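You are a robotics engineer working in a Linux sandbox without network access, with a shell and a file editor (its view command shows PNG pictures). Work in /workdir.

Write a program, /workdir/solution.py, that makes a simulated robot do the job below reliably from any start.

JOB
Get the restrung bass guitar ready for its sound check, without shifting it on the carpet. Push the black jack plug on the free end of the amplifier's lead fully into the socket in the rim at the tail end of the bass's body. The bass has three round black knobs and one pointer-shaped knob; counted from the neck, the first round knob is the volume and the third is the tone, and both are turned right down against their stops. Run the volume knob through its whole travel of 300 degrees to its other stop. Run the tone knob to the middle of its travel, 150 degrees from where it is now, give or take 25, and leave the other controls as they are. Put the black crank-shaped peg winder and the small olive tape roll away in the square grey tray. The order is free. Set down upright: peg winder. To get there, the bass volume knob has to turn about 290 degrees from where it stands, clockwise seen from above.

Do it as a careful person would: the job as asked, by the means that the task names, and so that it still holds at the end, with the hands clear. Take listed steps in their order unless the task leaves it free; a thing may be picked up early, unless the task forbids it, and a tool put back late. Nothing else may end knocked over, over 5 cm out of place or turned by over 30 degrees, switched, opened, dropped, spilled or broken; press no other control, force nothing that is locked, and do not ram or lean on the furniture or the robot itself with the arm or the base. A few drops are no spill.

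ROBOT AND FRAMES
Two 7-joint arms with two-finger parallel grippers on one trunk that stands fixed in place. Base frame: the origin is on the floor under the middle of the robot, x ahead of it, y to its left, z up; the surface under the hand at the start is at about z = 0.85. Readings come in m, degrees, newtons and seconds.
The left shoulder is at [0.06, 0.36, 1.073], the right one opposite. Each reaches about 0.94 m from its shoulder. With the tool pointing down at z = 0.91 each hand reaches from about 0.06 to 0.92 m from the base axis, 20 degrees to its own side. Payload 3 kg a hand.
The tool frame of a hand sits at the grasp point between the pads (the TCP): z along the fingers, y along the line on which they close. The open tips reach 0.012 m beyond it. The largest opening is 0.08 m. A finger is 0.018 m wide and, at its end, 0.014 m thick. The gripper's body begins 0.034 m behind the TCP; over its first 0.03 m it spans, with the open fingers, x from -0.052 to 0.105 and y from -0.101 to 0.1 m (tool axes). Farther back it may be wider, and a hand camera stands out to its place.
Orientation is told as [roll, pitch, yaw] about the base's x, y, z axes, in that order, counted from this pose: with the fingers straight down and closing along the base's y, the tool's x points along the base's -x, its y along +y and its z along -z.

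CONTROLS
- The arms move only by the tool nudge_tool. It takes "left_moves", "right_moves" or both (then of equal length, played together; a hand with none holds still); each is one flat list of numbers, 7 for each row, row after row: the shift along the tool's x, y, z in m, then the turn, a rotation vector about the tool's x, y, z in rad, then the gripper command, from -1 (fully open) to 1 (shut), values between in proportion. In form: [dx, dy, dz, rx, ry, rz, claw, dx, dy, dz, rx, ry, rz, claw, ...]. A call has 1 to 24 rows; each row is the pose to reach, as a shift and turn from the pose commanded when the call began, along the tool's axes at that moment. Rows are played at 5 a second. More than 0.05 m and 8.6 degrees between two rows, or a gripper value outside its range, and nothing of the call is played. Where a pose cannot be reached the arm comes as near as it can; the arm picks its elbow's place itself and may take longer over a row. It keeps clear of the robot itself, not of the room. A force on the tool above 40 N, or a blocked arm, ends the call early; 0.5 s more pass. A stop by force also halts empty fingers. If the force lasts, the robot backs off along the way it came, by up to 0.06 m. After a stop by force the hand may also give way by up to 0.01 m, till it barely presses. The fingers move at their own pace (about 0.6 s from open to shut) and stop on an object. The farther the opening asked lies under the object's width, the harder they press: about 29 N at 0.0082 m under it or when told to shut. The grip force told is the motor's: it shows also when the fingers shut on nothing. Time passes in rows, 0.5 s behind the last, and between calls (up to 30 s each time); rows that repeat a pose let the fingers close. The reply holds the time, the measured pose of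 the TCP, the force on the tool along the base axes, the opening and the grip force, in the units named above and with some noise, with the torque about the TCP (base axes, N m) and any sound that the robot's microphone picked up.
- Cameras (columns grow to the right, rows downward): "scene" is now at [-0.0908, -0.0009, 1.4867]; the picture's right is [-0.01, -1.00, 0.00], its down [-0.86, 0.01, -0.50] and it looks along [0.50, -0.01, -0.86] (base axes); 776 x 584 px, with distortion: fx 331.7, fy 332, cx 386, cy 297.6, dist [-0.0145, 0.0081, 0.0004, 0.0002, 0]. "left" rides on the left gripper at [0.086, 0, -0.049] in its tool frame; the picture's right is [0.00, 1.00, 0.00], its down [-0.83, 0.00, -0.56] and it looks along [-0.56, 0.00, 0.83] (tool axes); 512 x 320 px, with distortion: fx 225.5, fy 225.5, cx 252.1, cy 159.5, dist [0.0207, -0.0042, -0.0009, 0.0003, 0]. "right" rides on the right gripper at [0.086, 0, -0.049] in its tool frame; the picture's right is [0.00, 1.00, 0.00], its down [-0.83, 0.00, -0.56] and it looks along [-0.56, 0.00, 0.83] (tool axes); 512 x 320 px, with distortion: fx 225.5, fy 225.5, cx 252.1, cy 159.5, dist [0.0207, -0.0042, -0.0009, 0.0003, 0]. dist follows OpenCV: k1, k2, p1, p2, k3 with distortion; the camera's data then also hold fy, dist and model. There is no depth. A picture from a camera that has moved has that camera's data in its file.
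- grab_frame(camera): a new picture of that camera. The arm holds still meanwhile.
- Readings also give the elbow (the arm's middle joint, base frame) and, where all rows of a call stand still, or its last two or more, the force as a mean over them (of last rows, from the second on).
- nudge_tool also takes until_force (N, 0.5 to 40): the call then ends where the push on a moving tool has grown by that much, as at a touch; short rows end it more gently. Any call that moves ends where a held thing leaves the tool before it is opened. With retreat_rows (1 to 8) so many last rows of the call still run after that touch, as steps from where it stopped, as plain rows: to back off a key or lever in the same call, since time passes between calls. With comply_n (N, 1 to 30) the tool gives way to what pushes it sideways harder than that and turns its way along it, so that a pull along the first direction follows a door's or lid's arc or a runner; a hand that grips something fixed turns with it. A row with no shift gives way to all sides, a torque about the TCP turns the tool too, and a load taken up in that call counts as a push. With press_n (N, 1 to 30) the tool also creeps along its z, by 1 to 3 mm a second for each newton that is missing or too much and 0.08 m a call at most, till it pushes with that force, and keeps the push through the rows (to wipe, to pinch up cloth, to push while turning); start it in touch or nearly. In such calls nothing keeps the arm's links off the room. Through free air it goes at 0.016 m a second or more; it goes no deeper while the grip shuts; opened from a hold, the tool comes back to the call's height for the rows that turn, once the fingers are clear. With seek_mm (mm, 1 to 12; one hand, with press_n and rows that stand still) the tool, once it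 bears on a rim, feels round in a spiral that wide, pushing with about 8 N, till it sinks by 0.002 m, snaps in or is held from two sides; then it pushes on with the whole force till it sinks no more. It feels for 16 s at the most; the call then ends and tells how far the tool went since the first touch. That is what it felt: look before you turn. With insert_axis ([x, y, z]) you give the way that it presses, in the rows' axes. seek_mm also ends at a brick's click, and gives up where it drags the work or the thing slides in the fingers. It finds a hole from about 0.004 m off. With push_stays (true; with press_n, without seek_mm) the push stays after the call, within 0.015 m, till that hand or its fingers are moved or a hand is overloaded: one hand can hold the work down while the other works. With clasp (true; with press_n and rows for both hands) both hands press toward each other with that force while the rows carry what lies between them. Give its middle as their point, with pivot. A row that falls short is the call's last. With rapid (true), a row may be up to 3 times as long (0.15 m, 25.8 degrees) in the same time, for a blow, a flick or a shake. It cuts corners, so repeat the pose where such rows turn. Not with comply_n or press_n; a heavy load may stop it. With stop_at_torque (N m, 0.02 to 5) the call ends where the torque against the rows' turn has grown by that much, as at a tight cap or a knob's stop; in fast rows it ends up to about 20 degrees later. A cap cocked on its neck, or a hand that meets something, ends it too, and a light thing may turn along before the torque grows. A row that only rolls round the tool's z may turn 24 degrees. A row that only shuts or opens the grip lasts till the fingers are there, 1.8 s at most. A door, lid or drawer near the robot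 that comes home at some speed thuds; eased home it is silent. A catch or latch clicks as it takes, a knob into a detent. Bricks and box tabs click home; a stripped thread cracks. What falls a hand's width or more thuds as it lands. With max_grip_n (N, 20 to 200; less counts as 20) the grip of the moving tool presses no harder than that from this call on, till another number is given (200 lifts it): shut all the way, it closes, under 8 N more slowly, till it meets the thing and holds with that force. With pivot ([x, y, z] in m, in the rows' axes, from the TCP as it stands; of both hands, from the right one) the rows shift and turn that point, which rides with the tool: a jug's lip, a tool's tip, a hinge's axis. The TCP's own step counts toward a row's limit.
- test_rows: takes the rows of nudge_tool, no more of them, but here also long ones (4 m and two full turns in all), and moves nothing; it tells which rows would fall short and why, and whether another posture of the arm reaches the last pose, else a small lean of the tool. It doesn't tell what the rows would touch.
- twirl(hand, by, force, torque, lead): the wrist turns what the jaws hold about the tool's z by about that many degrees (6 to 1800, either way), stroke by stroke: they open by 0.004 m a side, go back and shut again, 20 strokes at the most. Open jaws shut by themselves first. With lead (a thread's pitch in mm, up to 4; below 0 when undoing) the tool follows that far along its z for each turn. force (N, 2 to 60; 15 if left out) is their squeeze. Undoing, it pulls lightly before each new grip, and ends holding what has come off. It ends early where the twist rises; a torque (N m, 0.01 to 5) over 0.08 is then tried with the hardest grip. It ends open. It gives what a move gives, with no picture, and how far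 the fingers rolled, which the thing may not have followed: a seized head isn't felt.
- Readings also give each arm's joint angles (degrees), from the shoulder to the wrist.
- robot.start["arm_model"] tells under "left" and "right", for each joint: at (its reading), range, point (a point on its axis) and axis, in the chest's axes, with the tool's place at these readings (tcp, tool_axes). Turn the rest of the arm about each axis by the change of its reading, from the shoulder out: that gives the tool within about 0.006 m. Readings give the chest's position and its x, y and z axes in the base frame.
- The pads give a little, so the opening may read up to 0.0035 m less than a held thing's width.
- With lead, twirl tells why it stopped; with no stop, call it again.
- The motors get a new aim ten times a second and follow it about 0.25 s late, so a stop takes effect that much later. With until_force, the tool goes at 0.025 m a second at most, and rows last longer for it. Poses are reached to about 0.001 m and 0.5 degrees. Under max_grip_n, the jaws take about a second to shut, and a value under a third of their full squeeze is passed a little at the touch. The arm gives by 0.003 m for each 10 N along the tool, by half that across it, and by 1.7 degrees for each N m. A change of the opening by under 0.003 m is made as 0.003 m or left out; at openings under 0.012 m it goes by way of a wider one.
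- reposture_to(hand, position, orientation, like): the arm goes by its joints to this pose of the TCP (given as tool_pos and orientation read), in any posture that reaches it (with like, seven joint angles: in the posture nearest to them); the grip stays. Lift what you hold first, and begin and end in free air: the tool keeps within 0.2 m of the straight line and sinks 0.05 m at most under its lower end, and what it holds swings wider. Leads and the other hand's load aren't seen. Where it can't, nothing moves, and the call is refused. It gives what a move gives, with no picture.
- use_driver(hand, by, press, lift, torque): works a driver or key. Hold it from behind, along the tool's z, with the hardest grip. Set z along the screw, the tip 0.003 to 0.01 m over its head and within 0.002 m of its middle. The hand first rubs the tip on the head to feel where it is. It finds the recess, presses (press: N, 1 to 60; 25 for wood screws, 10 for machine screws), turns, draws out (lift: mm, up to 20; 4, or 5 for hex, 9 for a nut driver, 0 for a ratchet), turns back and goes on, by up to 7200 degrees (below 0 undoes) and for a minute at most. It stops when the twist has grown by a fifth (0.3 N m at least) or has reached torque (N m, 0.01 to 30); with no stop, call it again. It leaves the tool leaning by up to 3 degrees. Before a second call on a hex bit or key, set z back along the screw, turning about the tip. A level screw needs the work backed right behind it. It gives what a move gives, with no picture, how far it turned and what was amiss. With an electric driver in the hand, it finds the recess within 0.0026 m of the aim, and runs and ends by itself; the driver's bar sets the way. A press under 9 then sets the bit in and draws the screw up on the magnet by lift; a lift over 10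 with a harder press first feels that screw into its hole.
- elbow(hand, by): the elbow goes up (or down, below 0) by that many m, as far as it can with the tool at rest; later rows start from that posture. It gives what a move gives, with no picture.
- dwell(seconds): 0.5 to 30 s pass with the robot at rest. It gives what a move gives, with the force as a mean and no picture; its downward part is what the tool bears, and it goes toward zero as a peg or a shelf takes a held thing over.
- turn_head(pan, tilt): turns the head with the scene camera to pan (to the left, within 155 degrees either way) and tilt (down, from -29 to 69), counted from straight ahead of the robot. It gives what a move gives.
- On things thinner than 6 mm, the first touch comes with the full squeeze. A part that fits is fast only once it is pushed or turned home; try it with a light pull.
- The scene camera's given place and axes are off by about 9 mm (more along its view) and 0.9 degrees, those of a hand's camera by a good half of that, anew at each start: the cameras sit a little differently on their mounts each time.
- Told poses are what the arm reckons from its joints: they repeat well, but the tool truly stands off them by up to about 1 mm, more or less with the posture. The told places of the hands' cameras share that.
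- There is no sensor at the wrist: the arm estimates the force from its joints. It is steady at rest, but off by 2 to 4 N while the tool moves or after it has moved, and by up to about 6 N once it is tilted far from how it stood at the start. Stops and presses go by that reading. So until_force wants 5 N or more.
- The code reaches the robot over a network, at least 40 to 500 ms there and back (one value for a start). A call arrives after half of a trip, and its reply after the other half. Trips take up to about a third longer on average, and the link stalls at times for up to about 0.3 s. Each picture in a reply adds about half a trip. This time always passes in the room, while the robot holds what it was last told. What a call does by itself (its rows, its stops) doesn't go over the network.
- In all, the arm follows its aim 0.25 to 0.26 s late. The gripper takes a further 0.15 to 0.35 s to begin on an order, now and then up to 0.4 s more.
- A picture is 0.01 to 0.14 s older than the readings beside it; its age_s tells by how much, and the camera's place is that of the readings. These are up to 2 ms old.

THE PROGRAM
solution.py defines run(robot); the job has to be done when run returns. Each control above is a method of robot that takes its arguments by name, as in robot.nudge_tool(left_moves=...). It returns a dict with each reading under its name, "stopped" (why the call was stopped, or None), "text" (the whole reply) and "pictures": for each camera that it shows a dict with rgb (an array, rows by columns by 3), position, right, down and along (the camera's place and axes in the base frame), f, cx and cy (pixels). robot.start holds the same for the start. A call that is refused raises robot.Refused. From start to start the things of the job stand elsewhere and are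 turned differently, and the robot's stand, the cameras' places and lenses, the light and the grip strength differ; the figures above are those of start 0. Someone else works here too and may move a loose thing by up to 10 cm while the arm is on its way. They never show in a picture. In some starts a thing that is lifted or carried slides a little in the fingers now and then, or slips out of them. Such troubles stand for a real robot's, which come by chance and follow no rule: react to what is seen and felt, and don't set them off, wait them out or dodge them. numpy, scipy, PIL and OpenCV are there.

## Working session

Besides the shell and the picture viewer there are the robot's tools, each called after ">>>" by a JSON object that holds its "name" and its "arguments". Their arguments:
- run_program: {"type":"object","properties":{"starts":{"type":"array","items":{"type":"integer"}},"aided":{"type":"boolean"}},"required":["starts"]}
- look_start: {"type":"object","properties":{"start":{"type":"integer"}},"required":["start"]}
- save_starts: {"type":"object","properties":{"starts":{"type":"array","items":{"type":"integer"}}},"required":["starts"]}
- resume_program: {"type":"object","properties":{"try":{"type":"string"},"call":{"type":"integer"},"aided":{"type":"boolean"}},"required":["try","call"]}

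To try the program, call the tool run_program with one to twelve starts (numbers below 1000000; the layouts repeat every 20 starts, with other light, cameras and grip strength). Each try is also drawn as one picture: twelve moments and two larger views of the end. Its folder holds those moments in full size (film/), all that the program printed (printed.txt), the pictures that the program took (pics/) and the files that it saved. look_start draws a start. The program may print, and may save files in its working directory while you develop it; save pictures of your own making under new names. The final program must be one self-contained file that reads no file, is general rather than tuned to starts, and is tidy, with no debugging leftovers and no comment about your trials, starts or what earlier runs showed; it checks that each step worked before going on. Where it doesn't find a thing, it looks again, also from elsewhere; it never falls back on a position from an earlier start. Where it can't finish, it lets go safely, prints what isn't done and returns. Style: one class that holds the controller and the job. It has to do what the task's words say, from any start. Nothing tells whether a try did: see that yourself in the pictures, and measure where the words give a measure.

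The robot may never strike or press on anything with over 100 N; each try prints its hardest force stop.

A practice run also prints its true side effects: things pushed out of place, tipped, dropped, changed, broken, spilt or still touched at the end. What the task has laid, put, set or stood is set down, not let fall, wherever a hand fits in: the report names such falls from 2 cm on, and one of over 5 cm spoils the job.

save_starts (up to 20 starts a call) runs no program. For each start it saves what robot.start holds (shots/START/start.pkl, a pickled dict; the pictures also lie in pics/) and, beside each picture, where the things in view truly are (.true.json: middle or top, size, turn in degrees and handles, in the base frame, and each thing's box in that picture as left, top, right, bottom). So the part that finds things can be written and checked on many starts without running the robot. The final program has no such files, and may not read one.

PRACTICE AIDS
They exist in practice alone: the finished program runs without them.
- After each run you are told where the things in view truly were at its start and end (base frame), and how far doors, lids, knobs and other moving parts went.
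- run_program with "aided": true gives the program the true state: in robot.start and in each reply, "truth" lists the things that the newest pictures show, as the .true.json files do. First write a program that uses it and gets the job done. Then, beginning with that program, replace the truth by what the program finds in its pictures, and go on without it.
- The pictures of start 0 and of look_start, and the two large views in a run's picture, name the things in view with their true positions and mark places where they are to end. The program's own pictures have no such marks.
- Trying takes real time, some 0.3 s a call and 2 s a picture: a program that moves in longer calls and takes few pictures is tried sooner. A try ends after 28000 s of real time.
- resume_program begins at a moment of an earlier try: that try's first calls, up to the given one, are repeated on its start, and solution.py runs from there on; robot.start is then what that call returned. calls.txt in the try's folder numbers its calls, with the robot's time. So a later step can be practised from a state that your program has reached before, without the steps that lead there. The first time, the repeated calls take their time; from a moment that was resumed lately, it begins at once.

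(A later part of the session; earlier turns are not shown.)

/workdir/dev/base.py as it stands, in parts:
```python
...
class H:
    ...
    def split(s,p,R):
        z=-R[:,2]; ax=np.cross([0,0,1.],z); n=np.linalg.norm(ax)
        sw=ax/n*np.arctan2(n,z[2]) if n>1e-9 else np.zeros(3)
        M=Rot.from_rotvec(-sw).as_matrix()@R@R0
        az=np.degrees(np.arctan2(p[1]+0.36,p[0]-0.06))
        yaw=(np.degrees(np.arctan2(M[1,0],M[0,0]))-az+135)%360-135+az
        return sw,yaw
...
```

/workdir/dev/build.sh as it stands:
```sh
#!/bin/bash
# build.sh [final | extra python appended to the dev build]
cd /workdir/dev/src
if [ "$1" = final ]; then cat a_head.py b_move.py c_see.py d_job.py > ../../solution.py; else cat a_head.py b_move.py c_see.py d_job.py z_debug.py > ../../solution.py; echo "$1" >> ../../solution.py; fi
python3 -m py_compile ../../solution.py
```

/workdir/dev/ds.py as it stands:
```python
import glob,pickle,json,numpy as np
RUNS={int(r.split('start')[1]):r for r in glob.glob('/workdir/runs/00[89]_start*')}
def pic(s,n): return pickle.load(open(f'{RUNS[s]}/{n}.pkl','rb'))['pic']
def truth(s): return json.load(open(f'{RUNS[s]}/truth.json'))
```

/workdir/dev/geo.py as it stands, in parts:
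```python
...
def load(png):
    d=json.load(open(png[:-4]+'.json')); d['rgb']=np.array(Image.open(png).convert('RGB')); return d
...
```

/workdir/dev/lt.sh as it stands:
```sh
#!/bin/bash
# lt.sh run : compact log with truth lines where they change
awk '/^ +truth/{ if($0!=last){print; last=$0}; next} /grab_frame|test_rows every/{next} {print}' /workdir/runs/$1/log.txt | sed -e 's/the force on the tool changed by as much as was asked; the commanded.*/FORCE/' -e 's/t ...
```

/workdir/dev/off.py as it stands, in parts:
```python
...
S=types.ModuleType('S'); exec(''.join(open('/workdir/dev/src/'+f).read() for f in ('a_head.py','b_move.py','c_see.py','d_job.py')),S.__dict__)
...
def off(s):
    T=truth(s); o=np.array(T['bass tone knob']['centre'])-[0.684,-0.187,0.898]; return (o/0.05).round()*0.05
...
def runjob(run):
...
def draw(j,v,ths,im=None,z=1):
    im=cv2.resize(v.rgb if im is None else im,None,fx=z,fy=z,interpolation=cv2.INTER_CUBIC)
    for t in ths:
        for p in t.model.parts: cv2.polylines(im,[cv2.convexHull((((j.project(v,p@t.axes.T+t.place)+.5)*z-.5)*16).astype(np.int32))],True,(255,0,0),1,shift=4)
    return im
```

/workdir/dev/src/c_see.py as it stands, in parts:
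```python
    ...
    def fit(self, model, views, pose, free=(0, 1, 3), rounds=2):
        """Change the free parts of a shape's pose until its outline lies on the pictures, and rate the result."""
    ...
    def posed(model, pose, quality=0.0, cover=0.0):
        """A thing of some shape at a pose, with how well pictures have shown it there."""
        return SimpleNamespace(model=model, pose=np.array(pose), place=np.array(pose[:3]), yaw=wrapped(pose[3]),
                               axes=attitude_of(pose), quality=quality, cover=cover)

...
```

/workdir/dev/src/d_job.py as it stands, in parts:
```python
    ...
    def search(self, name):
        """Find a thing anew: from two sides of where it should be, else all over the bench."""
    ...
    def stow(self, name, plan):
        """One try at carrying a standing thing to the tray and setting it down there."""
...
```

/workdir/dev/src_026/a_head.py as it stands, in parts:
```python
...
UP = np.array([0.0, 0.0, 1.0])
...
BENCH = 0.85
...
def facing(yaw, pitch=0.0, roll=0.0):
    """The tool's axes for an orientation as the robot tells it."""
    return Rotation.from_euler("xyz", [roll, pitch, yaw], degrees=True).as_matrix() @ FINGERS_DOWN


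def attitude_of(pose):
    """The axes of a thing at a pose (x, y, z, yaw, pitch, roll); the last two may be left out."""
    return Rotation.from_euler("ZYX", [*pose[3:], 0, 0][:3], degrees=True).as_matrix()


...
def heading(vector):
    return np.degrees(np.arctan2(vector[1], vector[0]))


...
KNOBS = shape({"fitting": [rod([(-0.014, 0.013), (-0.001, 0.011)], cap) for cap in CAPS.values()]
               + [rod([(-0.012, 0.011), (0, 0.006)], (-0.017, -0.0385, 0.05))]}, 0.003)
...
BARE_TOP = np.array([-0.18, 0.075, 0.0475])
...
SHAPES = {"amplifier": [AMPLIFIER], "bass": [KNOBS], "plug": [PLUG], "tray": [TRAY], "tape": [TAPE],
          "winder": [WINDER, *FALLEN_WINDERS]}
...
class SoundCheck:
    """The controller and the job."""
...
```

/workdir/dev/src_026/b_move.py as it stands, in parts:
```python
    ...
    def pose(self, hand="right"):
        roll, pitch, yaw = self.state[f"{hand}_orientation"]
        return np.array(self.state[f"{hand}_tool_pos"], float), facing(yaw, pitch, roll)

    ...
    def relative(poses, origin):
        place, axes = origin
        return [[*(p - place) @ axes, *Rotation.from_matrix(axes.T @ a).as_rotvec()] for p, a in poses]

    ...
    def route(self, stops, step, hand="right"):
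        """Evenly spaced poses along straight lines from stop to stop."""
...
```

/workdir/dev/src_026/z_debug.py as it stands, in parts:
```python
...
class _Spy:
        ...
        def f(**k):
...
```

```bash
cd /workdir; ls runs | tr '\n' ' ' | cut -c1-2500; ls runs/027_start103; cat dev/drop.txt; echo; cat dev/drop2.txt
```

```text
002_start0 003_start0 004_start0 005_start0 006_start0 007_start0 008_start20 008_start21 008_start22 008_start23 008_start24 008_start25 008_start26 008_start27 008_start28 008_start29 009_start30 009_start31 009_start32 009_start33 009_start34 009_start35 009_start36 009_start37 009_start38 009_start39 010_start40 011_start41 011_start58 012_start41 012_start58 013_start42 013_start43 013_start44 013_start45 013_start46 013_start47 013_start48 013_start49 014_start42 014_start47 015_start50 015_start51 015_start52 015_start53 016_start55 016_start61 016_start67 016_start71 016_start72 016_start74 016_start78 016_start79 017_start50 018_start51 018_start52 018_start53 019_start51 019_start52 019_start53 020_start51 020_start52 020_start53 021_start53 022_start54 022_start56 023_start56 023_start65 023_start70 023_start75 024_start65 025_start57 025_start59 025_start60 026_start100 026_start101 026_start102 026_start103 026_start104 026_start105 026_start106 026_start107 026_start108 026_start109 027_start103 027_start104 027_start105 027_start107 027_start108 
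calls.txt
film
film.png
log.txt
pics
printed.txt
solution.py

SoundCheck.set_knobs=lambda s:None
SoundCheck.plug_in=lambda s:None
_take=SoundCheck.take; DONE=set()
def tk(s,name,plan):
    r=_take(s,name,plan)
    if r and name not in DONE:
        DONE.add(name); p,a=s.pose()
        s.go((p+0.035*UP,a@turned([0,25 if name=='winder' else 40,0])),step=0.02); s.grip(0.04); s.grip(0)
        LOG.write('DROPPED %s\n'%name)
    return r
SoundCheck.take=tk

SoundCheck.set_knobs=lambda s:None
SoundCheck.plug_in=lambda s:None
_st=SoundCheck.still_there; DONE=set()
def st(s,name,view):
    r=_st(s,name,view)
    if name=='tray' and s.held=='winder' and not DONE:
        DONE.add(1); p,a=s.pose()
        s.go((p-0.01*UP,a@turned([0,22,0])),step=0.02); s.grip(0.04); s.grip(0)
        LOG.write('DROPPED winder\n'); return False
    return r
SoundCheck.still_there=st
```

```bash
cd /workdir/dev; W=170 ./lt.sh 027_start107 | awk '/^#9[0-9] /{p=1} p' | grep -v -E '^(truth|= )' | grep -v -E "seek|still_there" | sed -n 18,80p
```

```text
#107 r [0.7244,-0.1024,0.913] [-3.3,-3.0,139.4] F[0.2,-1.0,0.7] M-0.04 gap 0.0241 {'max_grip_n': 20} 
#108 r [0.7245,-0.1025,0.9131] [-3.4,-3.0,139.4] F[0.8,-0.9,1.6] M0.0 gap 0.0241 {'stop_at_torque': 0.25} stopped in row 2 (right hand): TORQUE
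#109 r [0.7245,-0.1025,0.9131] [-3.4,-3.0,139.3] F[0.7,-0.9,1.1] M-0.01 gap 0.0343  
#110 r [0.7251,-0.1031,0.9426] [-3.4,-2.9,139.3] F[1.1,-1.0,0.1] M-0.01 gap 0.0343  
214.1 turn_knob([Thing([0.7253,-0.1009,0.9117] 0 q0.80 c262 line 34)]) -> None
#111 r [0.7247,-0.1028,0.9596] [-3.3,-3.0,139.3] F[0.1,0.4,0.5] M-0.06 gap 0.0799  
#112 r [0.7313,-0.1434,0.9702] [0.2,-0.2,-17.8] F[-1.1,-1.6,0.3] M0.02 gap 0.0799  
#113 r [0.7312,-0.1454,0.97] [0.2,-0.1,-25.0] F[-0.5,-0.5,1.0] M-0.04 gap 0.0799  
#115 r [0.7305,-0.145,0.9705] [0.3,0.0,133.8] F[-0.3,1.2,0.2] M0.0 gap 0.0799  
#116 r [0.7304,-0.1445,0.9705] [0.3,0.0,155.4] F[0.0,-1.5,1.9] M-0.07 gap 0.0799  
229.9 read_knobs() -> {volume:Thing([0.7252,-0.1008,0.9114] 0 q0.81 c266 line 30),boost:Thing([0.7347,-0.144,0.9081] 0 q0.86 c247 line 308),tone:Thing([0.7345,-0.1867,0.9
#118 r [0.6483,-0.3996,0.959] [0.0,-0.3,89.9] F[0.0,-0.3,-0.3] M-0.06 gap 0.0799  
#120 r [0.6483,-0.398,0.9597] [0.2,0.0,-68.5] F[2.0,0.0,0.5] M0.04 gap 0.0799  
#121 r [0.6484,-0.3978,0.96] [0.2,-0.1,-90.3] F[0.4,0.3,0.0] M-0.09 gap 0.0799  
#123 r [0.7492,-0.3061,0.9595] [3.4,-0.3,68.4] F[0.8,-0.6,1.5] M-0.03 gap 0.0799  
#124 r [0.7993,-0.2593,0.9285] [0.2,-5.0,147.9] F[0.7,-0.9,1.1] M0.05 gap 0.0799  
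#126 r [0.7799,-0.2758,0.9121] [0.2,-12.3,107.2] F[-0.8,-0.5,0.4] M-0.09 gap 0.0799  
253.9 find_socket() -> [[0.7692,-0.2422,0.868],arr]
#128 r [0.7793,-0.2762,0.9597] [0.2,-12.3,107.3] F[1.1,-1.5,0.7] M-0.04 gap 0.0799  
#129 r [0.6362,-0.3984,0.9598] [-0.2,-0.1,-0.5] F[-0.6,0.6,-0.1] M-0.06 gap 0.0799  
#131 r [0.6355,-0.3998,0.8839] [0.2,-0.2,-0.7] F[0.0,1.0,1.2] M-0.04 gap 0.0568  
#133 r [0.6359,-0.3991,0.8636] [0.2,-0.1,-0.7] F[0.8,-0.2,2.4] M-0.09 gap 0.0277 {'until_force': 8} 
#134 r [0.636,-0.3991,0.8637] [-0.1,0.2,-0.7] F[0.7,-1.0,2.5] M-0.01 gap 0.0109 {'max_grip_n': 200} 
266.6 take([plug]) -> True
266.6 take_plug() -> [-0.0422,0.0,0.0075]
#135 r [0.8015,-0.2849,0.8728] [0.1,-3.2,127.7] F[0.1,0.4,1.2] M-0.06 gap 0.0109  
#136 r [0.7799,-0.2578,0.8752] [-0.2,-3.5,127.6] F[-1.9,-2.2,0.7] M0.01 gap 0.0109 {'until_force': 8} stopped in row 9 (right hand): FORCE
275.1 insert() -> True
#137 l [0.5543,-0.1117,0.9239] [0.1,0.0,-79.8] F[0.6,0.4,0.8] M-0.05 gap 0.0  
#138 l [0.5541,-0.1121,0.9088] [0.1,0.0,-79.8] F[0.9,1.1,0.8] M0.04 gap 0.0 {'until_force': 6} stopped in row 8 (left hand): FORCE
#139 l [0.5543,-0.1124,0.9086] [0.6,0.2,-79.6] F[-1.2,1.1,19.7] M0.03 gap 0.0 {'press_n': 20,'comply_n': 3,'push_stays': True} 
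283.9 hold_bass() -> True
#140 r [0.7778,-0.2553,0.876] [-0.6,-2.9,127.2] F[21.3,-13.2,-4.7] M0.01 gap 0.0109 {'press_n': 24,'insert_axis': [-1,0,0]} heard: snap
#141 r [0.778,-0.2552,0.8758] [-0.5,-3.3,127.7] F[1.4,-1.3,1.2] M0.0 gap 0.0109 {'press_n': 2,'insert_axis': [-1,0,0]} 
#142 l [0.554,-0.1108,0.998] [0.1,0.4,-79.7] F[1.1,0.7,0.4] M-0.08 gap 0.0  
#143 l [0.4218,0.3007,1.28] [-0.1,0.2,-0.2] F[1.0,0.5,-0.3] M-0.13 gap 0.0  
294.8 push_home() -> True
#144 r [0.778,-0.2552,0.8747] [-0.3,-3.4,127.6] F[-0.1,0.1,1.2] M-0.15 gap 0.0201  
#145 r [0.7794,-0.2565,0.9096] [-0.3,-3.4,127.7] F[0.4,-1.3,-1.0] M-0.01 gap 0.0201  
#146 r [0.7797,-0.2564,0.9604] [-0.2,-3.4,127.6] F[-0.4,-2.1,0.4] M-0.06 gap 0.0799  
#147 r [0.762,-0.2755,0.9291] [0.1,0.0,77.4] F[0.6,0.1,1.1] M-0.04 gap 0.0799  
#149 r [0.8034,-0.2497,0.9268] [-0.1,-0.1,167.6] F[-0.8,-1.7,1.7] M0.01 gap 0.0799  
306.6 plug_is_home() -> True
#151 r [0.8038,-0.2505,0.9595] [-0.1,-0.1,167.6] F[0.7,-1.4,0.6] M-0.06 gap 0.0799  
#152 r [0.8028,-0.2499,1.1006] [-0.2,0.0,167.7] F[0.9,0.2,0.0] M0.01 gap 0.0799  
#153 l [0.42,0.3002,1.2801] [0.0,-0.3,0.2] F[1.9,0.0,0.2] M-0.13 gap 0.0  
END 311.2
```

```bash
cd /workdir; cat dev/calls.py; python3 dev/calls.py 026_start103 2>&1 | cut -c1-600; awk 'NR>=108 && NR<=135{printf "%s:%s%s ", $1,$2,($4=="nudge_tool"?"":"*")}' runs/026_start103/calls.txt; echo; awk 'NR>=108 && NR<=135{printf "%s:%s%s ", $1,$2,($4=="nudge_tool"?"":"*")}' runs/026_start100/calls.txt; echo; grep -h "left hand out of reach" runs/022_start56/log.txt runs/013_start43/log.txt | cut -c1-330 | head -4; grep -h -E "#[0-9]+ l " runs/027_start10[458]/log.txt | cut -c1-150 | head -8
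```

```text
import sys,re
for run in sys.argv[1:]:
    out=''
    for l in open(f'/workdir/runs/{run}/calls.txt'):
        c='.' if 'nudge' in l else 'P' if 'grab' in l else 't' if 'test_rows' in l else '?'
        if 'stop_at_torque' in l: c='S'
        elif 'max_grip_n' in l: c='G'
        elif 'press_n' in l: c='!'
        elif 'until_force' in l: c='u'
        elif 'left_moves' in l: c='l'
        out+=c
    print(run[-3:],out)
103 ..P.P.P.P.Pt.P.P...t.P......P.Pt.P.P...t.P......P.P.P..P.....................................P..P.P..P..P.P..P.P...................P..P..P.P..P.P...............P.P...
108:200.2 109:204.6 110:204.9* 111:206.9 112:207.2* 113:209.0 114:210.2 115:215.2 116:218.0 117:221.8 118:224.1 119:226.1 120:229.7 121:231.8 122:234.2 123:235.7 124:238.9 125:244.1 126:245.1 127:247.6 128:249.3 129:250.8 130:252.6 131:256.0 132:256.3* 133:261.8 134:263.2 135:263.6* 
108:223.0 109:227.4 110:227.9* 111:230.0 112:230.5* 113:232.6 114:234.2 115:239.3 116:242.1 117:246.2 118:248.6 119:250.8 120:254.6 121:256.7 122:258.3 123:261.9 124:263.8 125:265.4 126:267.3 127:270.1 128:270.6* 129:274.4 130:274.8* 131:276.2 132:278.1 133:279.3 
   #69 l [0.6042, -0.113, 1.0013] [0.4, 0.2, -0.3] F[-0.2, 0.6, -0.5] M-0.02 gap 0.0  left hand out of reach, approached as far as the arm can: row 4 (row 4: the arm would meet the other arm; short by 0.037 m and 0.0 degrees)
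   #96 l [0.6011, -0.1042, 1.0637] [0.2, -0.2, 0.1] F[-0.8, 0.8, 0.8] M0.0 gap 0.0  left hand out of reach, approached as far as the arm can: row 13 (row 13: the arm would meet the other arm; short by 0.011 m and 0.0 degrees)
   #143 l [0.6034, -0.1081, 1.0617] [-0.1, 0.1, 0.0] F[-0.5, -0.3, -1.4] M-0.05 gap 0.0  left hand out of reach, approached as far as the arm can: row 13 (row 13: the arm would meet the other arm; short by 0.005 m and 0.0 degrees)
   #188 l [0.6031, -0.1095, 1.0606] [0.2, -0.1, 0.0] F[-0.2, 0.0, -0.9] M0.01 gap 0.0  left hand out of reach, approached as far as the arm can: row 13 (row 13: the arm would meet the other arm; short by 0.005 m and 0.0 degrees)
   #1 l [0.4197, 0.3005, 1.2802] [-0.1, 0.0, 0.0] F[-2.5, -1.3, 0.5] M-0.08 gap 0.0799  
   #117 l [0.5514, -0.1135, 0.9249] [0.1, 0.2, -80.1] F[0.2, -0.4, 2.5] M0.01 gap 0.0  
   #118 l [0.5523, -0.113, 0.9091] [0.0, -0.3, -80.0] F[-0.3, 0.2, 4.0] M-0.01 gap 0.0 {'until_force': 6} stopped in row 8 (left hand): the force on t
   #119 l [0.5523, -0.1132, 0.9089] [0.5, 0.0, -79.9] F[0.1, 1.4, 19.0] M-0.02 gap 0.0 {'press_n': 20, 'comply_n': 3, 'push_stays': True} 
   #122 l [0.5511, -0.1116, 0.9994] [0.0, 0.2, -80.0] F[-2.3, 0.0, -1.8] M-0.06 gap 0.0  
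   #123 l [0.4193, 0.3005, 1.2797] [-0.5, 0.0, 0.3] F[-1.3, -1.3, 0.1] M-0.11 gap 0.0  
   #133 l [0.4196, 0.3004, 1.2799] [0.2, 0.1, 0.1] F[-1.2, 0.2, 0.5] M0.0 gap 0.0  
   #1 l [0.4199, 0.2995, 1.2799] [-0.1, 0.0, -0.1] F[1.3, -0.7, 0.6] M0.14 gap 0.08  
```

```bash
cd /workdir/dev; cat > /tmp/x.txt <<'EOF'
def run(robot):
    j=SoundCheck(robot); s=robot.start
    print({k:s[k] for k in s if 'elbow' in k or 'joint' in k or 'tool_pos' in k})
    bass=j.posed(KNOBS,(0.6825,-0.139,BENCH,0.3))
    def test(yaw,top,pitch=0,roll=0):
        spot, axes = bass.place + bass.axes @ top + 0.012 * UP, facing(bass.yaw +yaw,pitch,roll)
        o=j.pose('left'); poses=j.route([o,(spot+0.1*UP,axes),(spot,axes)],0.04,'left')
        rows=[float(v) for r in j.relative(poses,o) for v in (*r,1)]
        print(yaw,top,pitch,roll,robot.test_rows(left_moves=rows)['text'][:170])
    for yaw in (-80,-40,-110): test(yaw,BARE_TOP)
    test(-80,BARE_TOP,-20)
    r=robot.elbow(hand='right',by=-0.1); print(r['right_elbow'],r['right_joint angles'],r['right_tool_pos'],r['text'][-200:])
    test(-80,BARE_TOP)
EOF
./build.sh "$(cat /tmp/x.txt)"; python3 - <<'EOF'
import pickle
s=pickle.load(open('/workdir/shots/3/start.pkl','rb'))
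print(s['right_joint angles'],s['right_elbow'])
for j in s['arm_model']['right']['joints'] if 'joints' in s['arm_model']['right'] else [s['arm_model']['right']]: print(j)
EOF
```

```text
[-12.5, -22.5, -3.3, 113.2, -1.3, 89.2, -15.5] [0.0148, -0.3551, 1.3959]
{'at': [-12.48, -22.49, -3.29, 113.2, -1.29, 89.22, -15.54], 'range': [[-164.0, 164.0], [-99.0, 99.0], [-164.0, 164.0], [6.0, 174.0], [-164.0, 164.0], [-33.0, 179.0], [-209.0, 119.0]], 'point': [[0.06, -0.36, 0.0], [0.06, -0.36, 0.0], [-0.058, -0.3339, 0.292], [0.0152, -0.3549, 0.3235], [0.3858, -0.4596, 0.401], [0.3858, -0.4596, 0.401], [0.4706, -0.4832, 0.294]], 'axis': [[0.0, 0.0, 1.0], [0.216, 0.9764, 0.0], [-0.3736, 0.0827, 0.9239], [0.2675, 0.9633, 0.022], [0.9635, -0.2673, -0.013], [0.2673, 0.9636, -0.0006], [0.0004, -0.0007, -1.0]], 'slides': [False, False, False, False, False, False, False], 'tcp': [0.4707, -0.4833, 0.194], 'tool_axes': [[-1.0, -0.0006, -0.0004], [-0.0006, 1.0, -0.0007], [0.0004, -0.0007, -1.0]]}
```

>>> {"name": "resume_program", "arguments": {"try": "runs/027_start103", "call": 276, "aided": true}}

```text
start 103: the program ran to its end; ended at 435 s after 6 calls; force stops 0; side effects: olive tape tipped; string winder tipped; olive tape on the floor; string winder on the floor; grey tray was pushed out of place; lead plug is still touched; picture: runs/028_start103/film.png
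truly, at the start (base frame, m): black jack plug middle [0.583, -0.35, 0.856], turned -90.0 degrees; bass guitar middle [0.566, 0.294, 0.911], turned 38.0 degrees; bass volume knob middle [0.675, -0.051, 0.904], turned to 0.0 degrees (shut 0.0, open 300.0); bass tone knob middle [0.684, -0.137, 0.898], turned to 0.0 degrees (shut 0.0, open 300.0); peg winder middle [0.458, -0.418, 0.887], turned 8.0 degrees; grey tray top [0.388, -0.522, 0.854], turned -80.0 degrees; olive masking tape roll middle [0.59, -0.652, 0.859], turned 79.0 degrees; silver jack plug middle [0.808, -0.526, 1.053], turned -90.0 degrees; grey tray middle [0.388, -0.522, 0.862], turned -80.0 degrees; pot nut spanner middle [0.58, -0.525, 0.851], turned -88.0 degrees; amplifier volume knob middle [0.82, -0.572, 1.053], turned to 0.0 degrees (shut 0.0, open 300.0); pickup selector switch middle [0.508, 0.182, 0.927], turned to 0.0 degrees (shut -22.0, open 22.0); orange guitar pick middle [0.628, -0.515, 0.851], turned -121.0 degrees; instrument lead middle [0.654, -0.369, 0.886]; white guitar pick middle [0.628, -0.555, 0.851], turned -85.0 degrees; bass boost knob middle [0.684, -0.094, 0.901], turned to 20.0 degrees (shut 0.0, open 300.0)
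truly, at the end (base frame, m): black jack plug middle [0.731, -0.21, 0.868], turned 38.0 degrees; bass guitar middle [0.567, 0.294, 0.911], turned 38.0 degrees; bass volume knob middle [0.674, -0.052, 0.904], turned to 300.0 degrees (shut 0.0, open 300.0); bass tone knob middle [0.684, -0.138, 0.898], turned to 150.3 degrees (shut 0.0, open 300.0); peg winder middle [0.072, -0.548, 0.028], turned -129.0 degrees; filter pointer knob middle [0.667, -0.176, 0.894], turned to 135.0 degrees (shut 0.0, open 150.0); bass boost knob middle [0.684, -0.095, 0.901], turned to 20.0 degrees (shut 0.0, open 300.0); wood chip middle [0.824, -0.114, 0.851], turned -121.0 degrees; instrument lead middle [0.716, -0.36, 0.887]; contact cleaner can middle [0.929, -0.064, 0.907], turned -70.0 degrees; copper desoldering braid middle [0.843, 0.021, 0.853]; contact cleaner spray button middle [0.929, -0.064, 0.974], slid to -0.0 (shut 0.0, open 0.003); desoldering wick spool middle [0.924, 0.004, 0.867], turned 40.0 degrees; orange guitar pick middle [0.628, -0.515, 0.851], turned -121.0 degrees; solder spool middle [0.836, 0.108, 0.874], turned -10.0 degrees; empty string packet middle [0.925, 0.08, 0.85], its own corners [[0.946, 0.13, 0.85], [0.88, 0.05, 0.85], [0.905, 0.029, 0.85], [0.971, 0.109, 0.85]], 100% lying open
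truly, parts that move: bass volume knob turns from 0 (shut) to 300 (open) degrees: 0 at the start, 0 to 300 on the way, 300 at the end; bass tone knob turns from 0 (shut) to 300 (open) degrees: 0 at the start, 0 to 150.3 on the way, 150.3 at the end; amplifier volume knob turns from 0 (shut) to 300 (open) degrees: 0 at the start, 0 to 0 on the way, 0 at the end; pickup selector switch turns from -22 (shut) to 22 (open) degrees: 0 at the start, 0 to 0 on the way, 0 at the end; bass boost knob turns from 0 (shut) to 300 (open) degrees: 20 at the start, 20 to 20 on the way, 20 at the end; filter pointer knob turns from 0 (shut) to 150 (open) degrees: 135 at the start, 135 to 135 on the way, 135 at the end; contact cleaner spray button slides from 0 (shut) to 3 (open) mm: -0 at the start, -0 to -0 on the way, -0 at the end
{'left_tool_pos': [0.42, 0.2998, 1.2801], 'left_joint angles': [21.8, -33.3, -8.4, 119.5, -4.5, 93.5, 14.4], 'left_elbow': [-0.0329, 0.41, 1.382], 'right_tool_pos': [0.7296, -0.21, 0.8739], 'right_joint angles': [-123.6, -58.2, 120.4, 89.4, 56.2, 67.4, -144.4], 'right_elbow': [0.28, -0.1569, 1.2041], "right joints allow a turn about the tool's z of": [260.0, -80.0]}
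-80 [-0.18    0.075   0.0475] 0 0 left hand would fall short: row 11, 12, 13, 14, 15 (row 11: the arm would meet the other arm; short by 0.034 m and 6.0 degrees; no clear posture reaches the last pose fro
-40 [-0.18    0.075   0.0475] 0 0 left hand would fall short: row 10, 11, 12, 13, 14, 15 (row 10: the arm would meet the other arm; short by 0.028 m and 2.0 degrees; no clear posture reaches the last pose
-110 [-0.18    0.075   0.0475] 0 0 left hand would fall short: row 13, 14, 15, 16, 17, 18 (row 13: the arm would meet the other arm; short by 0.01 m and 2.0 degrees; no clear posture reaches the last pose 
-80 [-0.18    0.075   0.0475] -20 0 left hand would fall short: row 14 (row 14: the arm would meet the other arm; short by 0.008 m and 1.0 degrees; another posture of the arm reaches the last pose)
[0.2699, -0.1121, 1.105] [-115.7, -83.0, 94.7, 87.7, 84.5, 88.3, -150.4] [0.7304, -0.21, 0.8752] -150.4]
right_elbow: [0.2699, -0.1121, 1.105]
chest position: [0.0001, -0.0002, 1.0731]
chest axes: [[1.0, 0.0001, -0.0001], [-0.0001, 1.0, -0.0001], [0.0001, 0.0001, 1.0]]
head pan, tilt: [4.4, 63.0]
-80 [-0.18    0.075   0.0475] 0 0 left hand would fall short: row 9, 10, 11, 12, 13, 14, 15 (row 9: the arm would meet the other arm; short by 0.019 m and 3.0 degrees; no clear posture reaches the last po
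```

```bash
cd /workdir/dev; sed -i 's/by=-0.1/by=0.3/; s/,r\[.text.\]\[-200:\])/,r["clock"]-s["clock"],r["stopped"])/; s/    for yaw in (-80,-40,-110): test(yaw,BARE_TOP)//; s/    test(-80,BARE_TOP,-20)//' /tmp/x.txt; ./build.sh "$(cat /tmp/x.txt)"
```

```text
(no output)
```

>>> {"name": "resume_program", "arguments": {"try": "runs/027_start103", "call": 276, "aided": true}}

```text
start 103: the program ran to its end; ended at 435 s after 2 calls; force stops 0; side effects: olive tape tipped; string winder tipped; olive tape on the floor; string winder on the floor; grey tray was pushed out of place; lead plug is still touched; picture: runs/029_start103/film.png
truly, at the start (base frame, m): black jack plug middle [0.583, -0.35, 0.856], turned -90.0 degrees; bass guitar middle [0.566, 0.294, 0.911], turned 38.0 degrees; bass volume knob middle [0.675, -0.051, 0.904], turned to 0.0 degrees (shut 0.0, open 300.0); bass tone knob middle [0.684, -0.137, 0.898], turned to 0.0 degrees (shut 0.0, open 300.0); peg winder middle [0.458, -0.418, 0.887], turned 8.0 degrees; grey tray top [0.388, -0.522, 0.854], turned -80.0 degrees; olive masking tape roll middle [0.59, -0.652, 0.859], turned 79.0 degrees; silver jack plug middle [0.808, -0.526, 1.053], turned -90.0 degrees; grey tray middle [0.388, -0.522, 0.862], turned -80.0 degrees; pot nut spanner middle [0.58, -0.525, 0.851], turned -88.0 degrees; amplifier volume knob middle [0.82, -0.572, 1.053], turned to 0.0 degrees (shut 0.0, open 300.0); pickup selector switch middle [0.508, 0.182, 0.927], turned to 0.0 degrees (shut -22.0, open 22.0); orange guitar pick middle [0.628, -0.515, 0.851], turned -121.0 degrees; instrument lead middle [0.654, -0.369, 0.886]; white guitar pick middle [0.628, -0.555, 0.851],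 turned -85.0 degrees; bass boost knob middle [0.684, -0.094, 0.901], turned to 20.0 degrees (shut 0.0, open 300.0)
truly, at the end (base frame, m): black jack plug middle [0.73, -0.21, 0.868], turned 37.0 degrees; bass guitar middle [0.567, 0.294, 0.911], turned 38.0 degrees; bass volume knob middle [0.674, -0.052, 0.904], turned to 300.0 degrees (shut 0.0, open 300.0); bass tone knob middle [0.684, -0.138, 0.898], turned to 150.3 degrees (shut 0.0, open 300.0); filter pointer knob middle [0.667, -0.176, 0.894], turned to 135.0 degrees (shut 0.0, open 150.0); bass boost knob middle [0.684, -0.095, 0.901], turned to 20.0 degrees (shut 0.0, open 300.0); wood chip middle [0.824, -0.114, 0.851], turned -121.0 degrees; instrument lead middle [0.716, -0.361, 0.887]; contact cleaner can middle [0.929, -0.064, 0.907], turned -70.0 degrees; copper desoldering braid middle [0.843, 0.021, 0.853]; desoldering wick spool middle [0.924, 0.004, 0.867], turned 40.0 degrees; orange guitar pick middle [0.628, -0.515, 0.851], turned -121.0 degrees; solder spool middle [0.836, 0.108, 0.874], turned -10.0 degrees; empty string packet middle [0.925, 0.08, 0.85], its own corners [[0.946, 0.13, 0.85], [0.88, 0.05, 0.85], [0.905, 0.029, 0.85], [0.971, 0.109, 0.85]], 100% lying open; pot nut spanner middle [0.58, -0.525, 0.851], turned -88.0 degrees; yoghurt cup middle [0.961, 0.056, 0.877], turned 70.0 degrees
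truly, parts that move: bass volume knob turns from 0 (shut) to 300 (open) degrees: 0 at the start, 0 to 300 on the way, 300 at the end; bass tone knob turns from 0 (shut) to 300 (open) degrees: 0 at the start, 0 to 150.3 on the way, 150.3 at the end; amplifier volume knob turns from 0 (shut) to 300 (open) degrees: 0 at the start, 0 to 0 on the way, 0 at the end; pickup selector switch turns from -22 (shut) to 22 (open) degrees: 0 at the start, 0 to 0 on the way, 0 at the end; bass boost knob turns from 0 (shut) to 300 (open) degrees: 20 at the start, 20 to 20 on the way, 20 at the end; filter pointer knob turns from 0 (shut) to 150 (open) degrees: 135 at the start, 135 to 135 on the way, 135 at the end
{'left_tool_pos': [0.42, 0.2998, 1.2801], 'left_joint angles': [21.8, -33.3, -8.4, 119.5, -4.5, 93.5, 14.4], 'left_elbow': [-0.0329, 0.41, 1.382], 'right_tool_pos': [0.7303, -0.2093, 0.8747], 'right_joint angles': [-123.6, -58.2, 120.4, 89.3, 56.3, 67.5, -144.3], 'right_elbow': [0.28, -0.1569, 1.2041], "right joints allow a turn about the tool's z of": [260.0, -80.0]}
[0.299, -0.2411, 1.2611] [-145.2, -41.5, 152.6, 92.1, 26.0, 53.9, -130.5] [0.7301, -0.209, 0.8748] 1.7000000000000455 None
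-80 [-0.18    0.075   0.0475] 0 0 every row is in reach
```

```bash
cd /workdir/dev; cat off.py; W=170 ./lt.sh 027_start103 | awk '/^#3[3-9] /{p=1} p' | head -26; ls ../runs/027_start103/pics | head -50 | tr '\n' ' '
```

```text
import sys,time,importlib; sys.path.insert(0,'/workdir/dev'); sys.path.insert(0,'/workdir')
from ds import *
import types,numpy as np,cv2
S=types.ModuleType('S'); exec(''.join(open('/workdir/dev/src/'+f).read() for f in ('a_head.py','b_move.py','c_see.py','d_job.py')),S.__dict__)
def new():
    return S.SoundCheck(types.SimpleNamespace(start={'right_tool_pos':[0.55,-0.45,1.15],'right_orientation':[0,15,90],'right_finger_gap':0.08}))
def off(s):
    T=truth(s); o=np.array(T['bass tone knob']['centre'])-[0.684,-0.187,0.898]; return (o/0.05).round()*0.05
def job(s,names='s0 s1 s2 s3'):
    j=new(); V={n:j.add_view(pic(s,n),0.08) for n in 's0 s1 s2 s3 k0 k1 j0 j1 p0 p1 w0 w1 t0 g0'.split()}
    sv=[V[n] for n in names.split()]; j.calibrate(sv); j.learn_wood(sv[:4]); return j,V,sv
from geo import load
import glob,re
from mont import mont
def runjob(run):
    j=new(); fs=sorted(glob.glob(f'/workdir/runs/{run}/pics/*_right.png'))[1:]; gaps={}; g=0.08
    for l in open(f'/workdir/runs/{run}/log.txt'):
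        m=re.match(r'\s+#(\d+) r .* gap ([\d.]+)',l)
        if m: g=float(m[2])
        m=re.match(r'\s+#(\d+) grab',l)
        if m: gaps[int(m[1])]=g
    num=lambda f:int(f.split('/')[-1][:3])
    sv=[j.add_view(load(f),0.08) for f in fs[:5]]; j.learn_wood(sv); j.calibrate(sv)
    V={n:j.add_view(load(f),g) for f,(n,g) in zip(fs,gaps.items())}
    return j,V,sv
def draw(j,v,ths,im=None,z=1):
    im=cv2.resize(v.rgb if im is None else im,None,fx=z,fy=z,interpolation=cv2.INTER_CUBIC)
    for t in ths:
        for p in t.model.parts: cv2.polylines(im,[cv2.convexHull((((j.project(v,p@t.axes.T+t.place)+.5)*z-.5)*16).astype(np.int32))],True,(255,0,0),1,shift=4)
    return im
#33 r [0.4723,-0.4172,0.9636] [0.1,0.1,97.9] F[-1.2,-0.5,0.2] M0.02 gap 0.0797  
58.7 still_there([winder]) -> True
= Thing([0.472,-0.42,0.85] 3 q0.78 c572)
#35 r [0.4717,-0.4195,0.9439] [-0.2,0.0,97.1] F[-1.1,1.1,1.3] M0.06 gap 0.0598  
#37 r [0.4721,-0.4199,0.9105] [0.2,-0.1,97.6] F[-0.6,0.0,1.7] M0.03 gap 0.0288 {'until_force': 8} 
#38 r [0.4721,-0.4199,0.9105] [0.2,-0.1,97.6] F[-0.5,0.0,1.8] M0.03 gap 0.0133 {'max_grip_n': 200} 
65.2 take([winder]) -> True
= Thing([0.472,-0.42,0.85] 3 q0.78 c572)
#39 r [0.4717,-0.4199,0.9484] [0.2,0.0,97.6] F[-1.5,-0.8,-0.6] M-0.06 gap 0.009  
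#41 r [0.4124,-0.5249,0.9483] [-0.2,-0.2,25.7] F[-0.9,0.8,0.2] M0.07 gap 0.0087  
truth jack [0.583,-0.35,0.856] -90.0 90; peg [0.411,-0.51,0.901] -63.0 2; tape [0.348,-0.567,0.863] 75.0 0; grey [0.36,-0.563,0.862] -79.0 0
70.0 seek([tray]) -> True
= Thing([0.3595,-0.564,0.85] 101 q0.94 c5830)
70.0 still_there([tray]) -> False
= Thing([0.3595,-0.564,0.85] 101 q0.94 c5830)
#44 r [0.3486,-0.5706,0.9477] [0.3,0.0,26.1] F[1.4,1.0,-0.1] M0.02 gap 0.0087  
truth jack [0.583,-0.35,0.856] -90.0 90; peg [0.349,-0.554,0.901] -63.0 6; tape [0.305,-0.61,0.863] 97.0 0; grey [0.315,-0.602,0.862] -57.0 0
72.6 seek([tray]) -> True
= Thing([0.3132,-0.6038,0.85] 123 q0.92 c6339)
72.6 still_there([tray]) -> False
= Thing([0.3132,-0.6038,0.85] 123 q0.92 c6339)
#47 r [0.3097,-0.6424,0.9487] [0.1,-0.1,32.9] F[0.4,0.9,0.9] M0.05 gap 0.0087  heard: thud,thud
truth jack [0.583,-0.35,0.856] -90.0 90; peg [0.308,-0.625,0.902] -56.0 8; tape [0.267,-0.637,0.009] 84.0 180
75.2 seek([tray]) -> False
= Thing([0.3132,-0.6038,0.85] 123 q0.92 c6339)
75.2 still_there([tray]) -> None
000_left.json 000_left.png 000_right.json 000_right.png 000_scene.json 000_scene.png 003_right.json 003_right.png 006_right.json 006_right.png 008_right.json 008_right.png 011_right.json 011_right.png 013_right.json 013_right.png 017_right.json 017_right.png 020_right.json 020_right.png 027_right.json 027_right.png 036_right.json 036_right.png 039_right.json 039_right.png 043_right.json 043_right.png 045_right.json 045_right.png 053_right.json 053_right.png 056_right.json 056_right.png 060_right.json 060_right.png 066_right.json 066_right.png 068_right.json 068_right.png 072_right.json 072_right.png 074_right.json 074_right.png 077_right.json 077_right.png 081_right.json 081_right.png 083_right.json 083_right.png 
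```

```bash
cd /workdir/dev; cat > t25.py <<'EOF'
from off import *
import ast
def tool(v):
    axes=v.axes @ np.array([[0, 1, 0], [-0.829, 0, -0.559], [-0.559, 0, 0.829]])
    return v.place-axes@[0.086,0,-0.049],axes
ims=[]
for run in sys.argv[1:]:
    j,V,sv=runjob(run); L=open(f'/workdir/runs/{run}/log.txt').read().split('\n')
    held=None
    for i,l in enumerate(L):
        m=re.match(r'\s+#(\d+) r (\[.*?\]) (\[.*?\])',l)
        if m: P=np.array(ast.literal_eval(m[2])); o=ast.literal_eval(m[3]); A=S.facing(o[2],o[1],o[0])
        m=re.search(r'take\(\[(tape|winder)\]\) -> True',l)
        if m:
            held=m[1]; t=re.search(r'Thing\((\[.*?\]) (-?\d+)',L[i+1]); pl=np.array(ast.literal_eval(t[1])); yaw=float(t[2])
            off_=(pl-P)@A*[1,0,1]; att=A.T@S.attitude_of([0,0,0,yaw]); k=0
        if 'stow(' in l: held=None
        m=re.match(r'\s+#(\d+) grab',l)
        if m and held and k<2:
            k+=1; v=V[int(m[1])]; model=S.SHAPES[held][0]
            pose=np.array([*(P+A@off_),S.heading((A@att)[:,0])])
            t0=time.time()
            fits=[j.fit(model,[v],pose-[0,0,d,0],(2,)) for d in (0,0.01,0.02)]
            b=max(fits,key=lambda f:f.cover)
            tr=re.search(r'%s (\[.*?\])'%('peg' if held=='winder' else 'tape'),L[i+1]) if 'truth' in L[i+1] else None
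            true=(ast.literal_eval(tr[1])[2]-(0.037 if held=='winder' else 0.009)-pose[2]) if tr else np.nan
            print(run,m[1],held,'true %.4f'%true,[(round(f.place[2]-pose[2],4),round(f.quality,2),int(f.cover)) for f in fits],'%.1fs'%(time.time()-t0))
            ims.append(draw(j,v,[b])[60:320,136:376])
cv2.imwrite('/tmp/m.png',np.vstack([np.hstack((ims+[ims[0]*0]*6)[k:k+6]) for k in range(0,len(ims),6)])[...,::-1])
EOF
python3 t25.py 027_start103 027_start104 027_start105 027_start107 027_start108 016_start55 016_start61 016_start67 016_start71 016_start72 016_start74
```

```text
027_start103 22 tape true 0.0008 [(np.float64(0.0006), 0.96, 514), (np.float64(0.0007), 0.96, 514), (np.float64(0.0006), 0.96, 514)] 0.1s
027_start103 42 winder true -0.0238 [(np.float64(-0.0214), 0.81, 612), (np.float64(-0.0213), 0.81, 613), (np.float64(-0.0213), 0.81, 613)] 0.1s
027_start103 45 winder true -0.0232 [(np.float64(-0.0165), 0.6, 321), (np.float64(-0.016), 0.6, 319), (np.float64(-0.0164), 0.6, 321)] 0.0s
027_start103 73 winder true -0.0034 [(np.float64(-0.0067), 0.18, 146), (np.float64(-0.0072), 0.17, 146), (np.float64(-0.0252), 0.09, 163)] 0.0s
027_start104 22 tape true 0.0005 [(np.float64(0.0002), 0.95, 582), (np.float64(0.0001), 0.95, 581), (np.float64(0.0003), 0.95, 582)] 0.0s
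027_start104 42 winder true -0.0009 [(np.float64(-0.0013), 0.72, 677), (np.float64(-0.0012), 0.72, 677), (np.float64(-0.0013), 0.72, 678)] 0.0s
027_start105 22 tape true 0.0011 [(np.float64(0.0006), 0.95, 531), (np.float64(0.0007), 0.95, 534), (np.float64(0.0006), 0.95, 533)] 0.0s
027_start105 42 winder true -0.0006 [(np.float64(0.0002), 0.77, 851), (np.float64(0.0003), 0.76, 850), (np.float64(0.0002), 0.77, 851)] 0.0s
027_start107 22 tape true -0.0041 [(np.float64(-0.0038), 0.79, 533), (np.float64(-0.0036), 0.79, 533), (np.float64(-0.0037), 0.79, 534)] 0.2s
027_start107 42 winder true -0.0001 [(np.float64(0.0013), 0.7, 750), (np.float64(0.0012), 0.7, 754), (np.float64(0.0012), 0.7, 753)] 0.2s
027_start108 22 tape true 0.0001 [(np.float64(-0.0013), 0.89, 387), (np.float64(-0.0012), 0.89, 387), (np.float64(-0.0012), 0.89, 387)] 0.1s
027_start108 42 winder true -0.0001 [(np.float64(-0.0017), 0.76, 612), (np.float64(-0.0016), 0.77, 612), (np.float64(-0.0016), 0.76, 612)] 0.1s
016_start55 22 tape true -0.0003 [(np.float64(0.0), 0.96, 559), (np.float64(-0.0001), 0.96, 558), (np.float64(0.0001), 0.96, 559)] 0.1s
016_start55 42 winder true -0.0006 [(np.float64(0.0013), 0.83, 772), (np.float64(0.0012), 0.83, 770), (np.float64(0.0014), 0.83, 768)] 0.1s
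016_start61 22 tape true 0.0008 [(np.float64(0.0006), 0.83, 447), (np.float64(-0.0006), 0.84, 446), (np.float64(-0.0005), 0.84, 448)] 0.0s
016_start61 42 winder true -0.0002 [(np.float64(-0.0022), 0.59, 580), (np.float64(-0.0023), 0.59, 579), (np.float64(-0.0022), 0.59, 581)] 0.0s
016_start67 32 winder true -0.0001 [(np.float64(-0.0039), 0.73, 561), (np.float64(-0.0006), 0.73, 566), (np.float64(-0.0027), 0.74, 564)] 0.0s
016_start67 52 tape true 0.0001 [(np.float64(-0.0013), 0.95, 465), (np.float64(-0.0014), 0.95, 465), (np.float64(-0.0013), 0.95, 465)] 0.0s
016_start71 22 tape true -0.0003 [(np.float64(0.0006), 0.95, 478), (np.float64(0.0005), 0.95, 476), (np.float64(0.0004), 0.95, 476)] 0.0s
016_start71 42 winder true -0.0000 [(np.float64(-0.0007), 0.81, 672), (np.float64(-0.0006), 0.81, 671), (np.float64(-0.0007), 0.81, 673)] 0.0s
016_start72 22 tape true 0.0007 [(np.float64(0.0002), 0.95, 607), (np.float64(0.0001), 0.95, 606), (np.float64(0.0001), 0.95, 607)] 0.0s
016_start72 42 winder true -0.0003 [(np.float64(0.0026), 0.69, 275), (np.float64(0.0031), 0.69, 275), (np.float64(0.0027), 0.69, 275)] 0.0s
016_start74 32 tape true 0.0009 [(np.float64(0.0017), 0.95, 463), (np.float64(0.0016), 0.94, 460), (np.float64(0.0016), 0.94, 461)] 0.0s
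016_start74 35 tape true 0.0002 [(np.float64(0.0022), 0.79, 460), (np.float64(0.0024), 0.79, 459), (np.float64(0.0021), 0.8, 459)] 0.0s
016_start74 58 winder true 0.0007 [(np.float64(0.0009), 0.61, 595), (np.float64(0.0009), 0.61, 594), (np.float64(0.001), 0.61, 593)] 0.0s
```

```bash
cd /workdir/dev; cat > t26.py <<'EOF'
from off import *
P={}
for s in range(20,40):
    T=truth(s); o=off(s)
    print(s,np.round(o[:2],2),*[np.round(T[n]['centre'][:2],2) for n in ('grey tray','olive masking tape roll','peg winder') if n in T])
j,V,sv=runjob('027_start103')
ims=[V[n].rgb for n in (114,118,125,129)]
cv2.imwrite('/tmp/m.png',np.vstack([np.hstack(ims[:2]),np.hstack(ims[2:])])[...,::-1])
EOF
python3 t26.py
```

```text
20 [0. 0.] [ 0.38 -0.48] [ 0.56 -0.73] [ 0.5  -0.46]
21 [0.   0.05] [ 0.36 -0.43] [ 0.61 -0.44] [ 0.51 -0.54]
22 [0.05 0.  ] [ 0.48 -0.54] [ 0.4  -0.73] [ 0.52 -0.65]
23 [0.   0.05] [ 0.39 -0.52] [ 0.59 -0.65] [ 0.46 -0.42]
24 [0.05 0.  ] [ 0.47 -0.6 ] [ 0.45 -0.77] [ 0.41 -0.47]
25 [0.05 0.05] [ 0.58 -0.7 ] [ 0.48 -0.67] [ 0.42 -0.41]
26 [0.05 0.  ] [ 0.4  -0.72] [ 0.66 -0.66] [ 0.5  -0.44]
27 [0.05 0.  ] [ 0.5  -0.78] [ 0.79 -0.75] [ 0.53 -0.46]
28 [0. 0.] [ 0.46 -0.72] [ 0.54 -0.62] [ 0.66 -0.44]
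29 [0.05 0.  ] [ 0.4  -0.74] [ 0.48 -0.47] [ 0.7  -0.49]
30 [0.  0.1] [ 0.5  -0.69] [ 0.39 -0.68] [ 0.47 -0.58]
31 [0. 0.] [ 0.42 -0.53] [ 0.44 -0.74] [ 0.37 -0.67]
32 [0.  0.1] [ 0.36 -0.46] [ 0.34 -0.72] [ 0.44 -0.64]
33 [0.   0.05] [ 0.37 -0.64] [ 0.53 -0.79] [ 0.62 -0.47]
34 [-0.05 -0.05] [ 0.41 -0.56] [ 0.42 -0.74] [ 0.49 -0.66]
35 [-0.05  0.05] [ 0.43 -0.55] [ 0.34 -0.79] [ 0.61 -0.55]
36 [0.1 0. ] [ 0.47 -0.54] [ 0.44 -0.68] [ 0.68 -0.49]
37 [0.   0.05] [ 0.5 -0.7] [ 0.56 -0.84] [ 0.68 -0.62]
38 [0. 0.] [ 0.46 -0.65] [ 0.77 -0.67] [ 0.62 -0.67]
39 [0.05 0.05] [ 0.4  -0.54] [ 0.58 -0.73] [ 0.57 -0.69]
```

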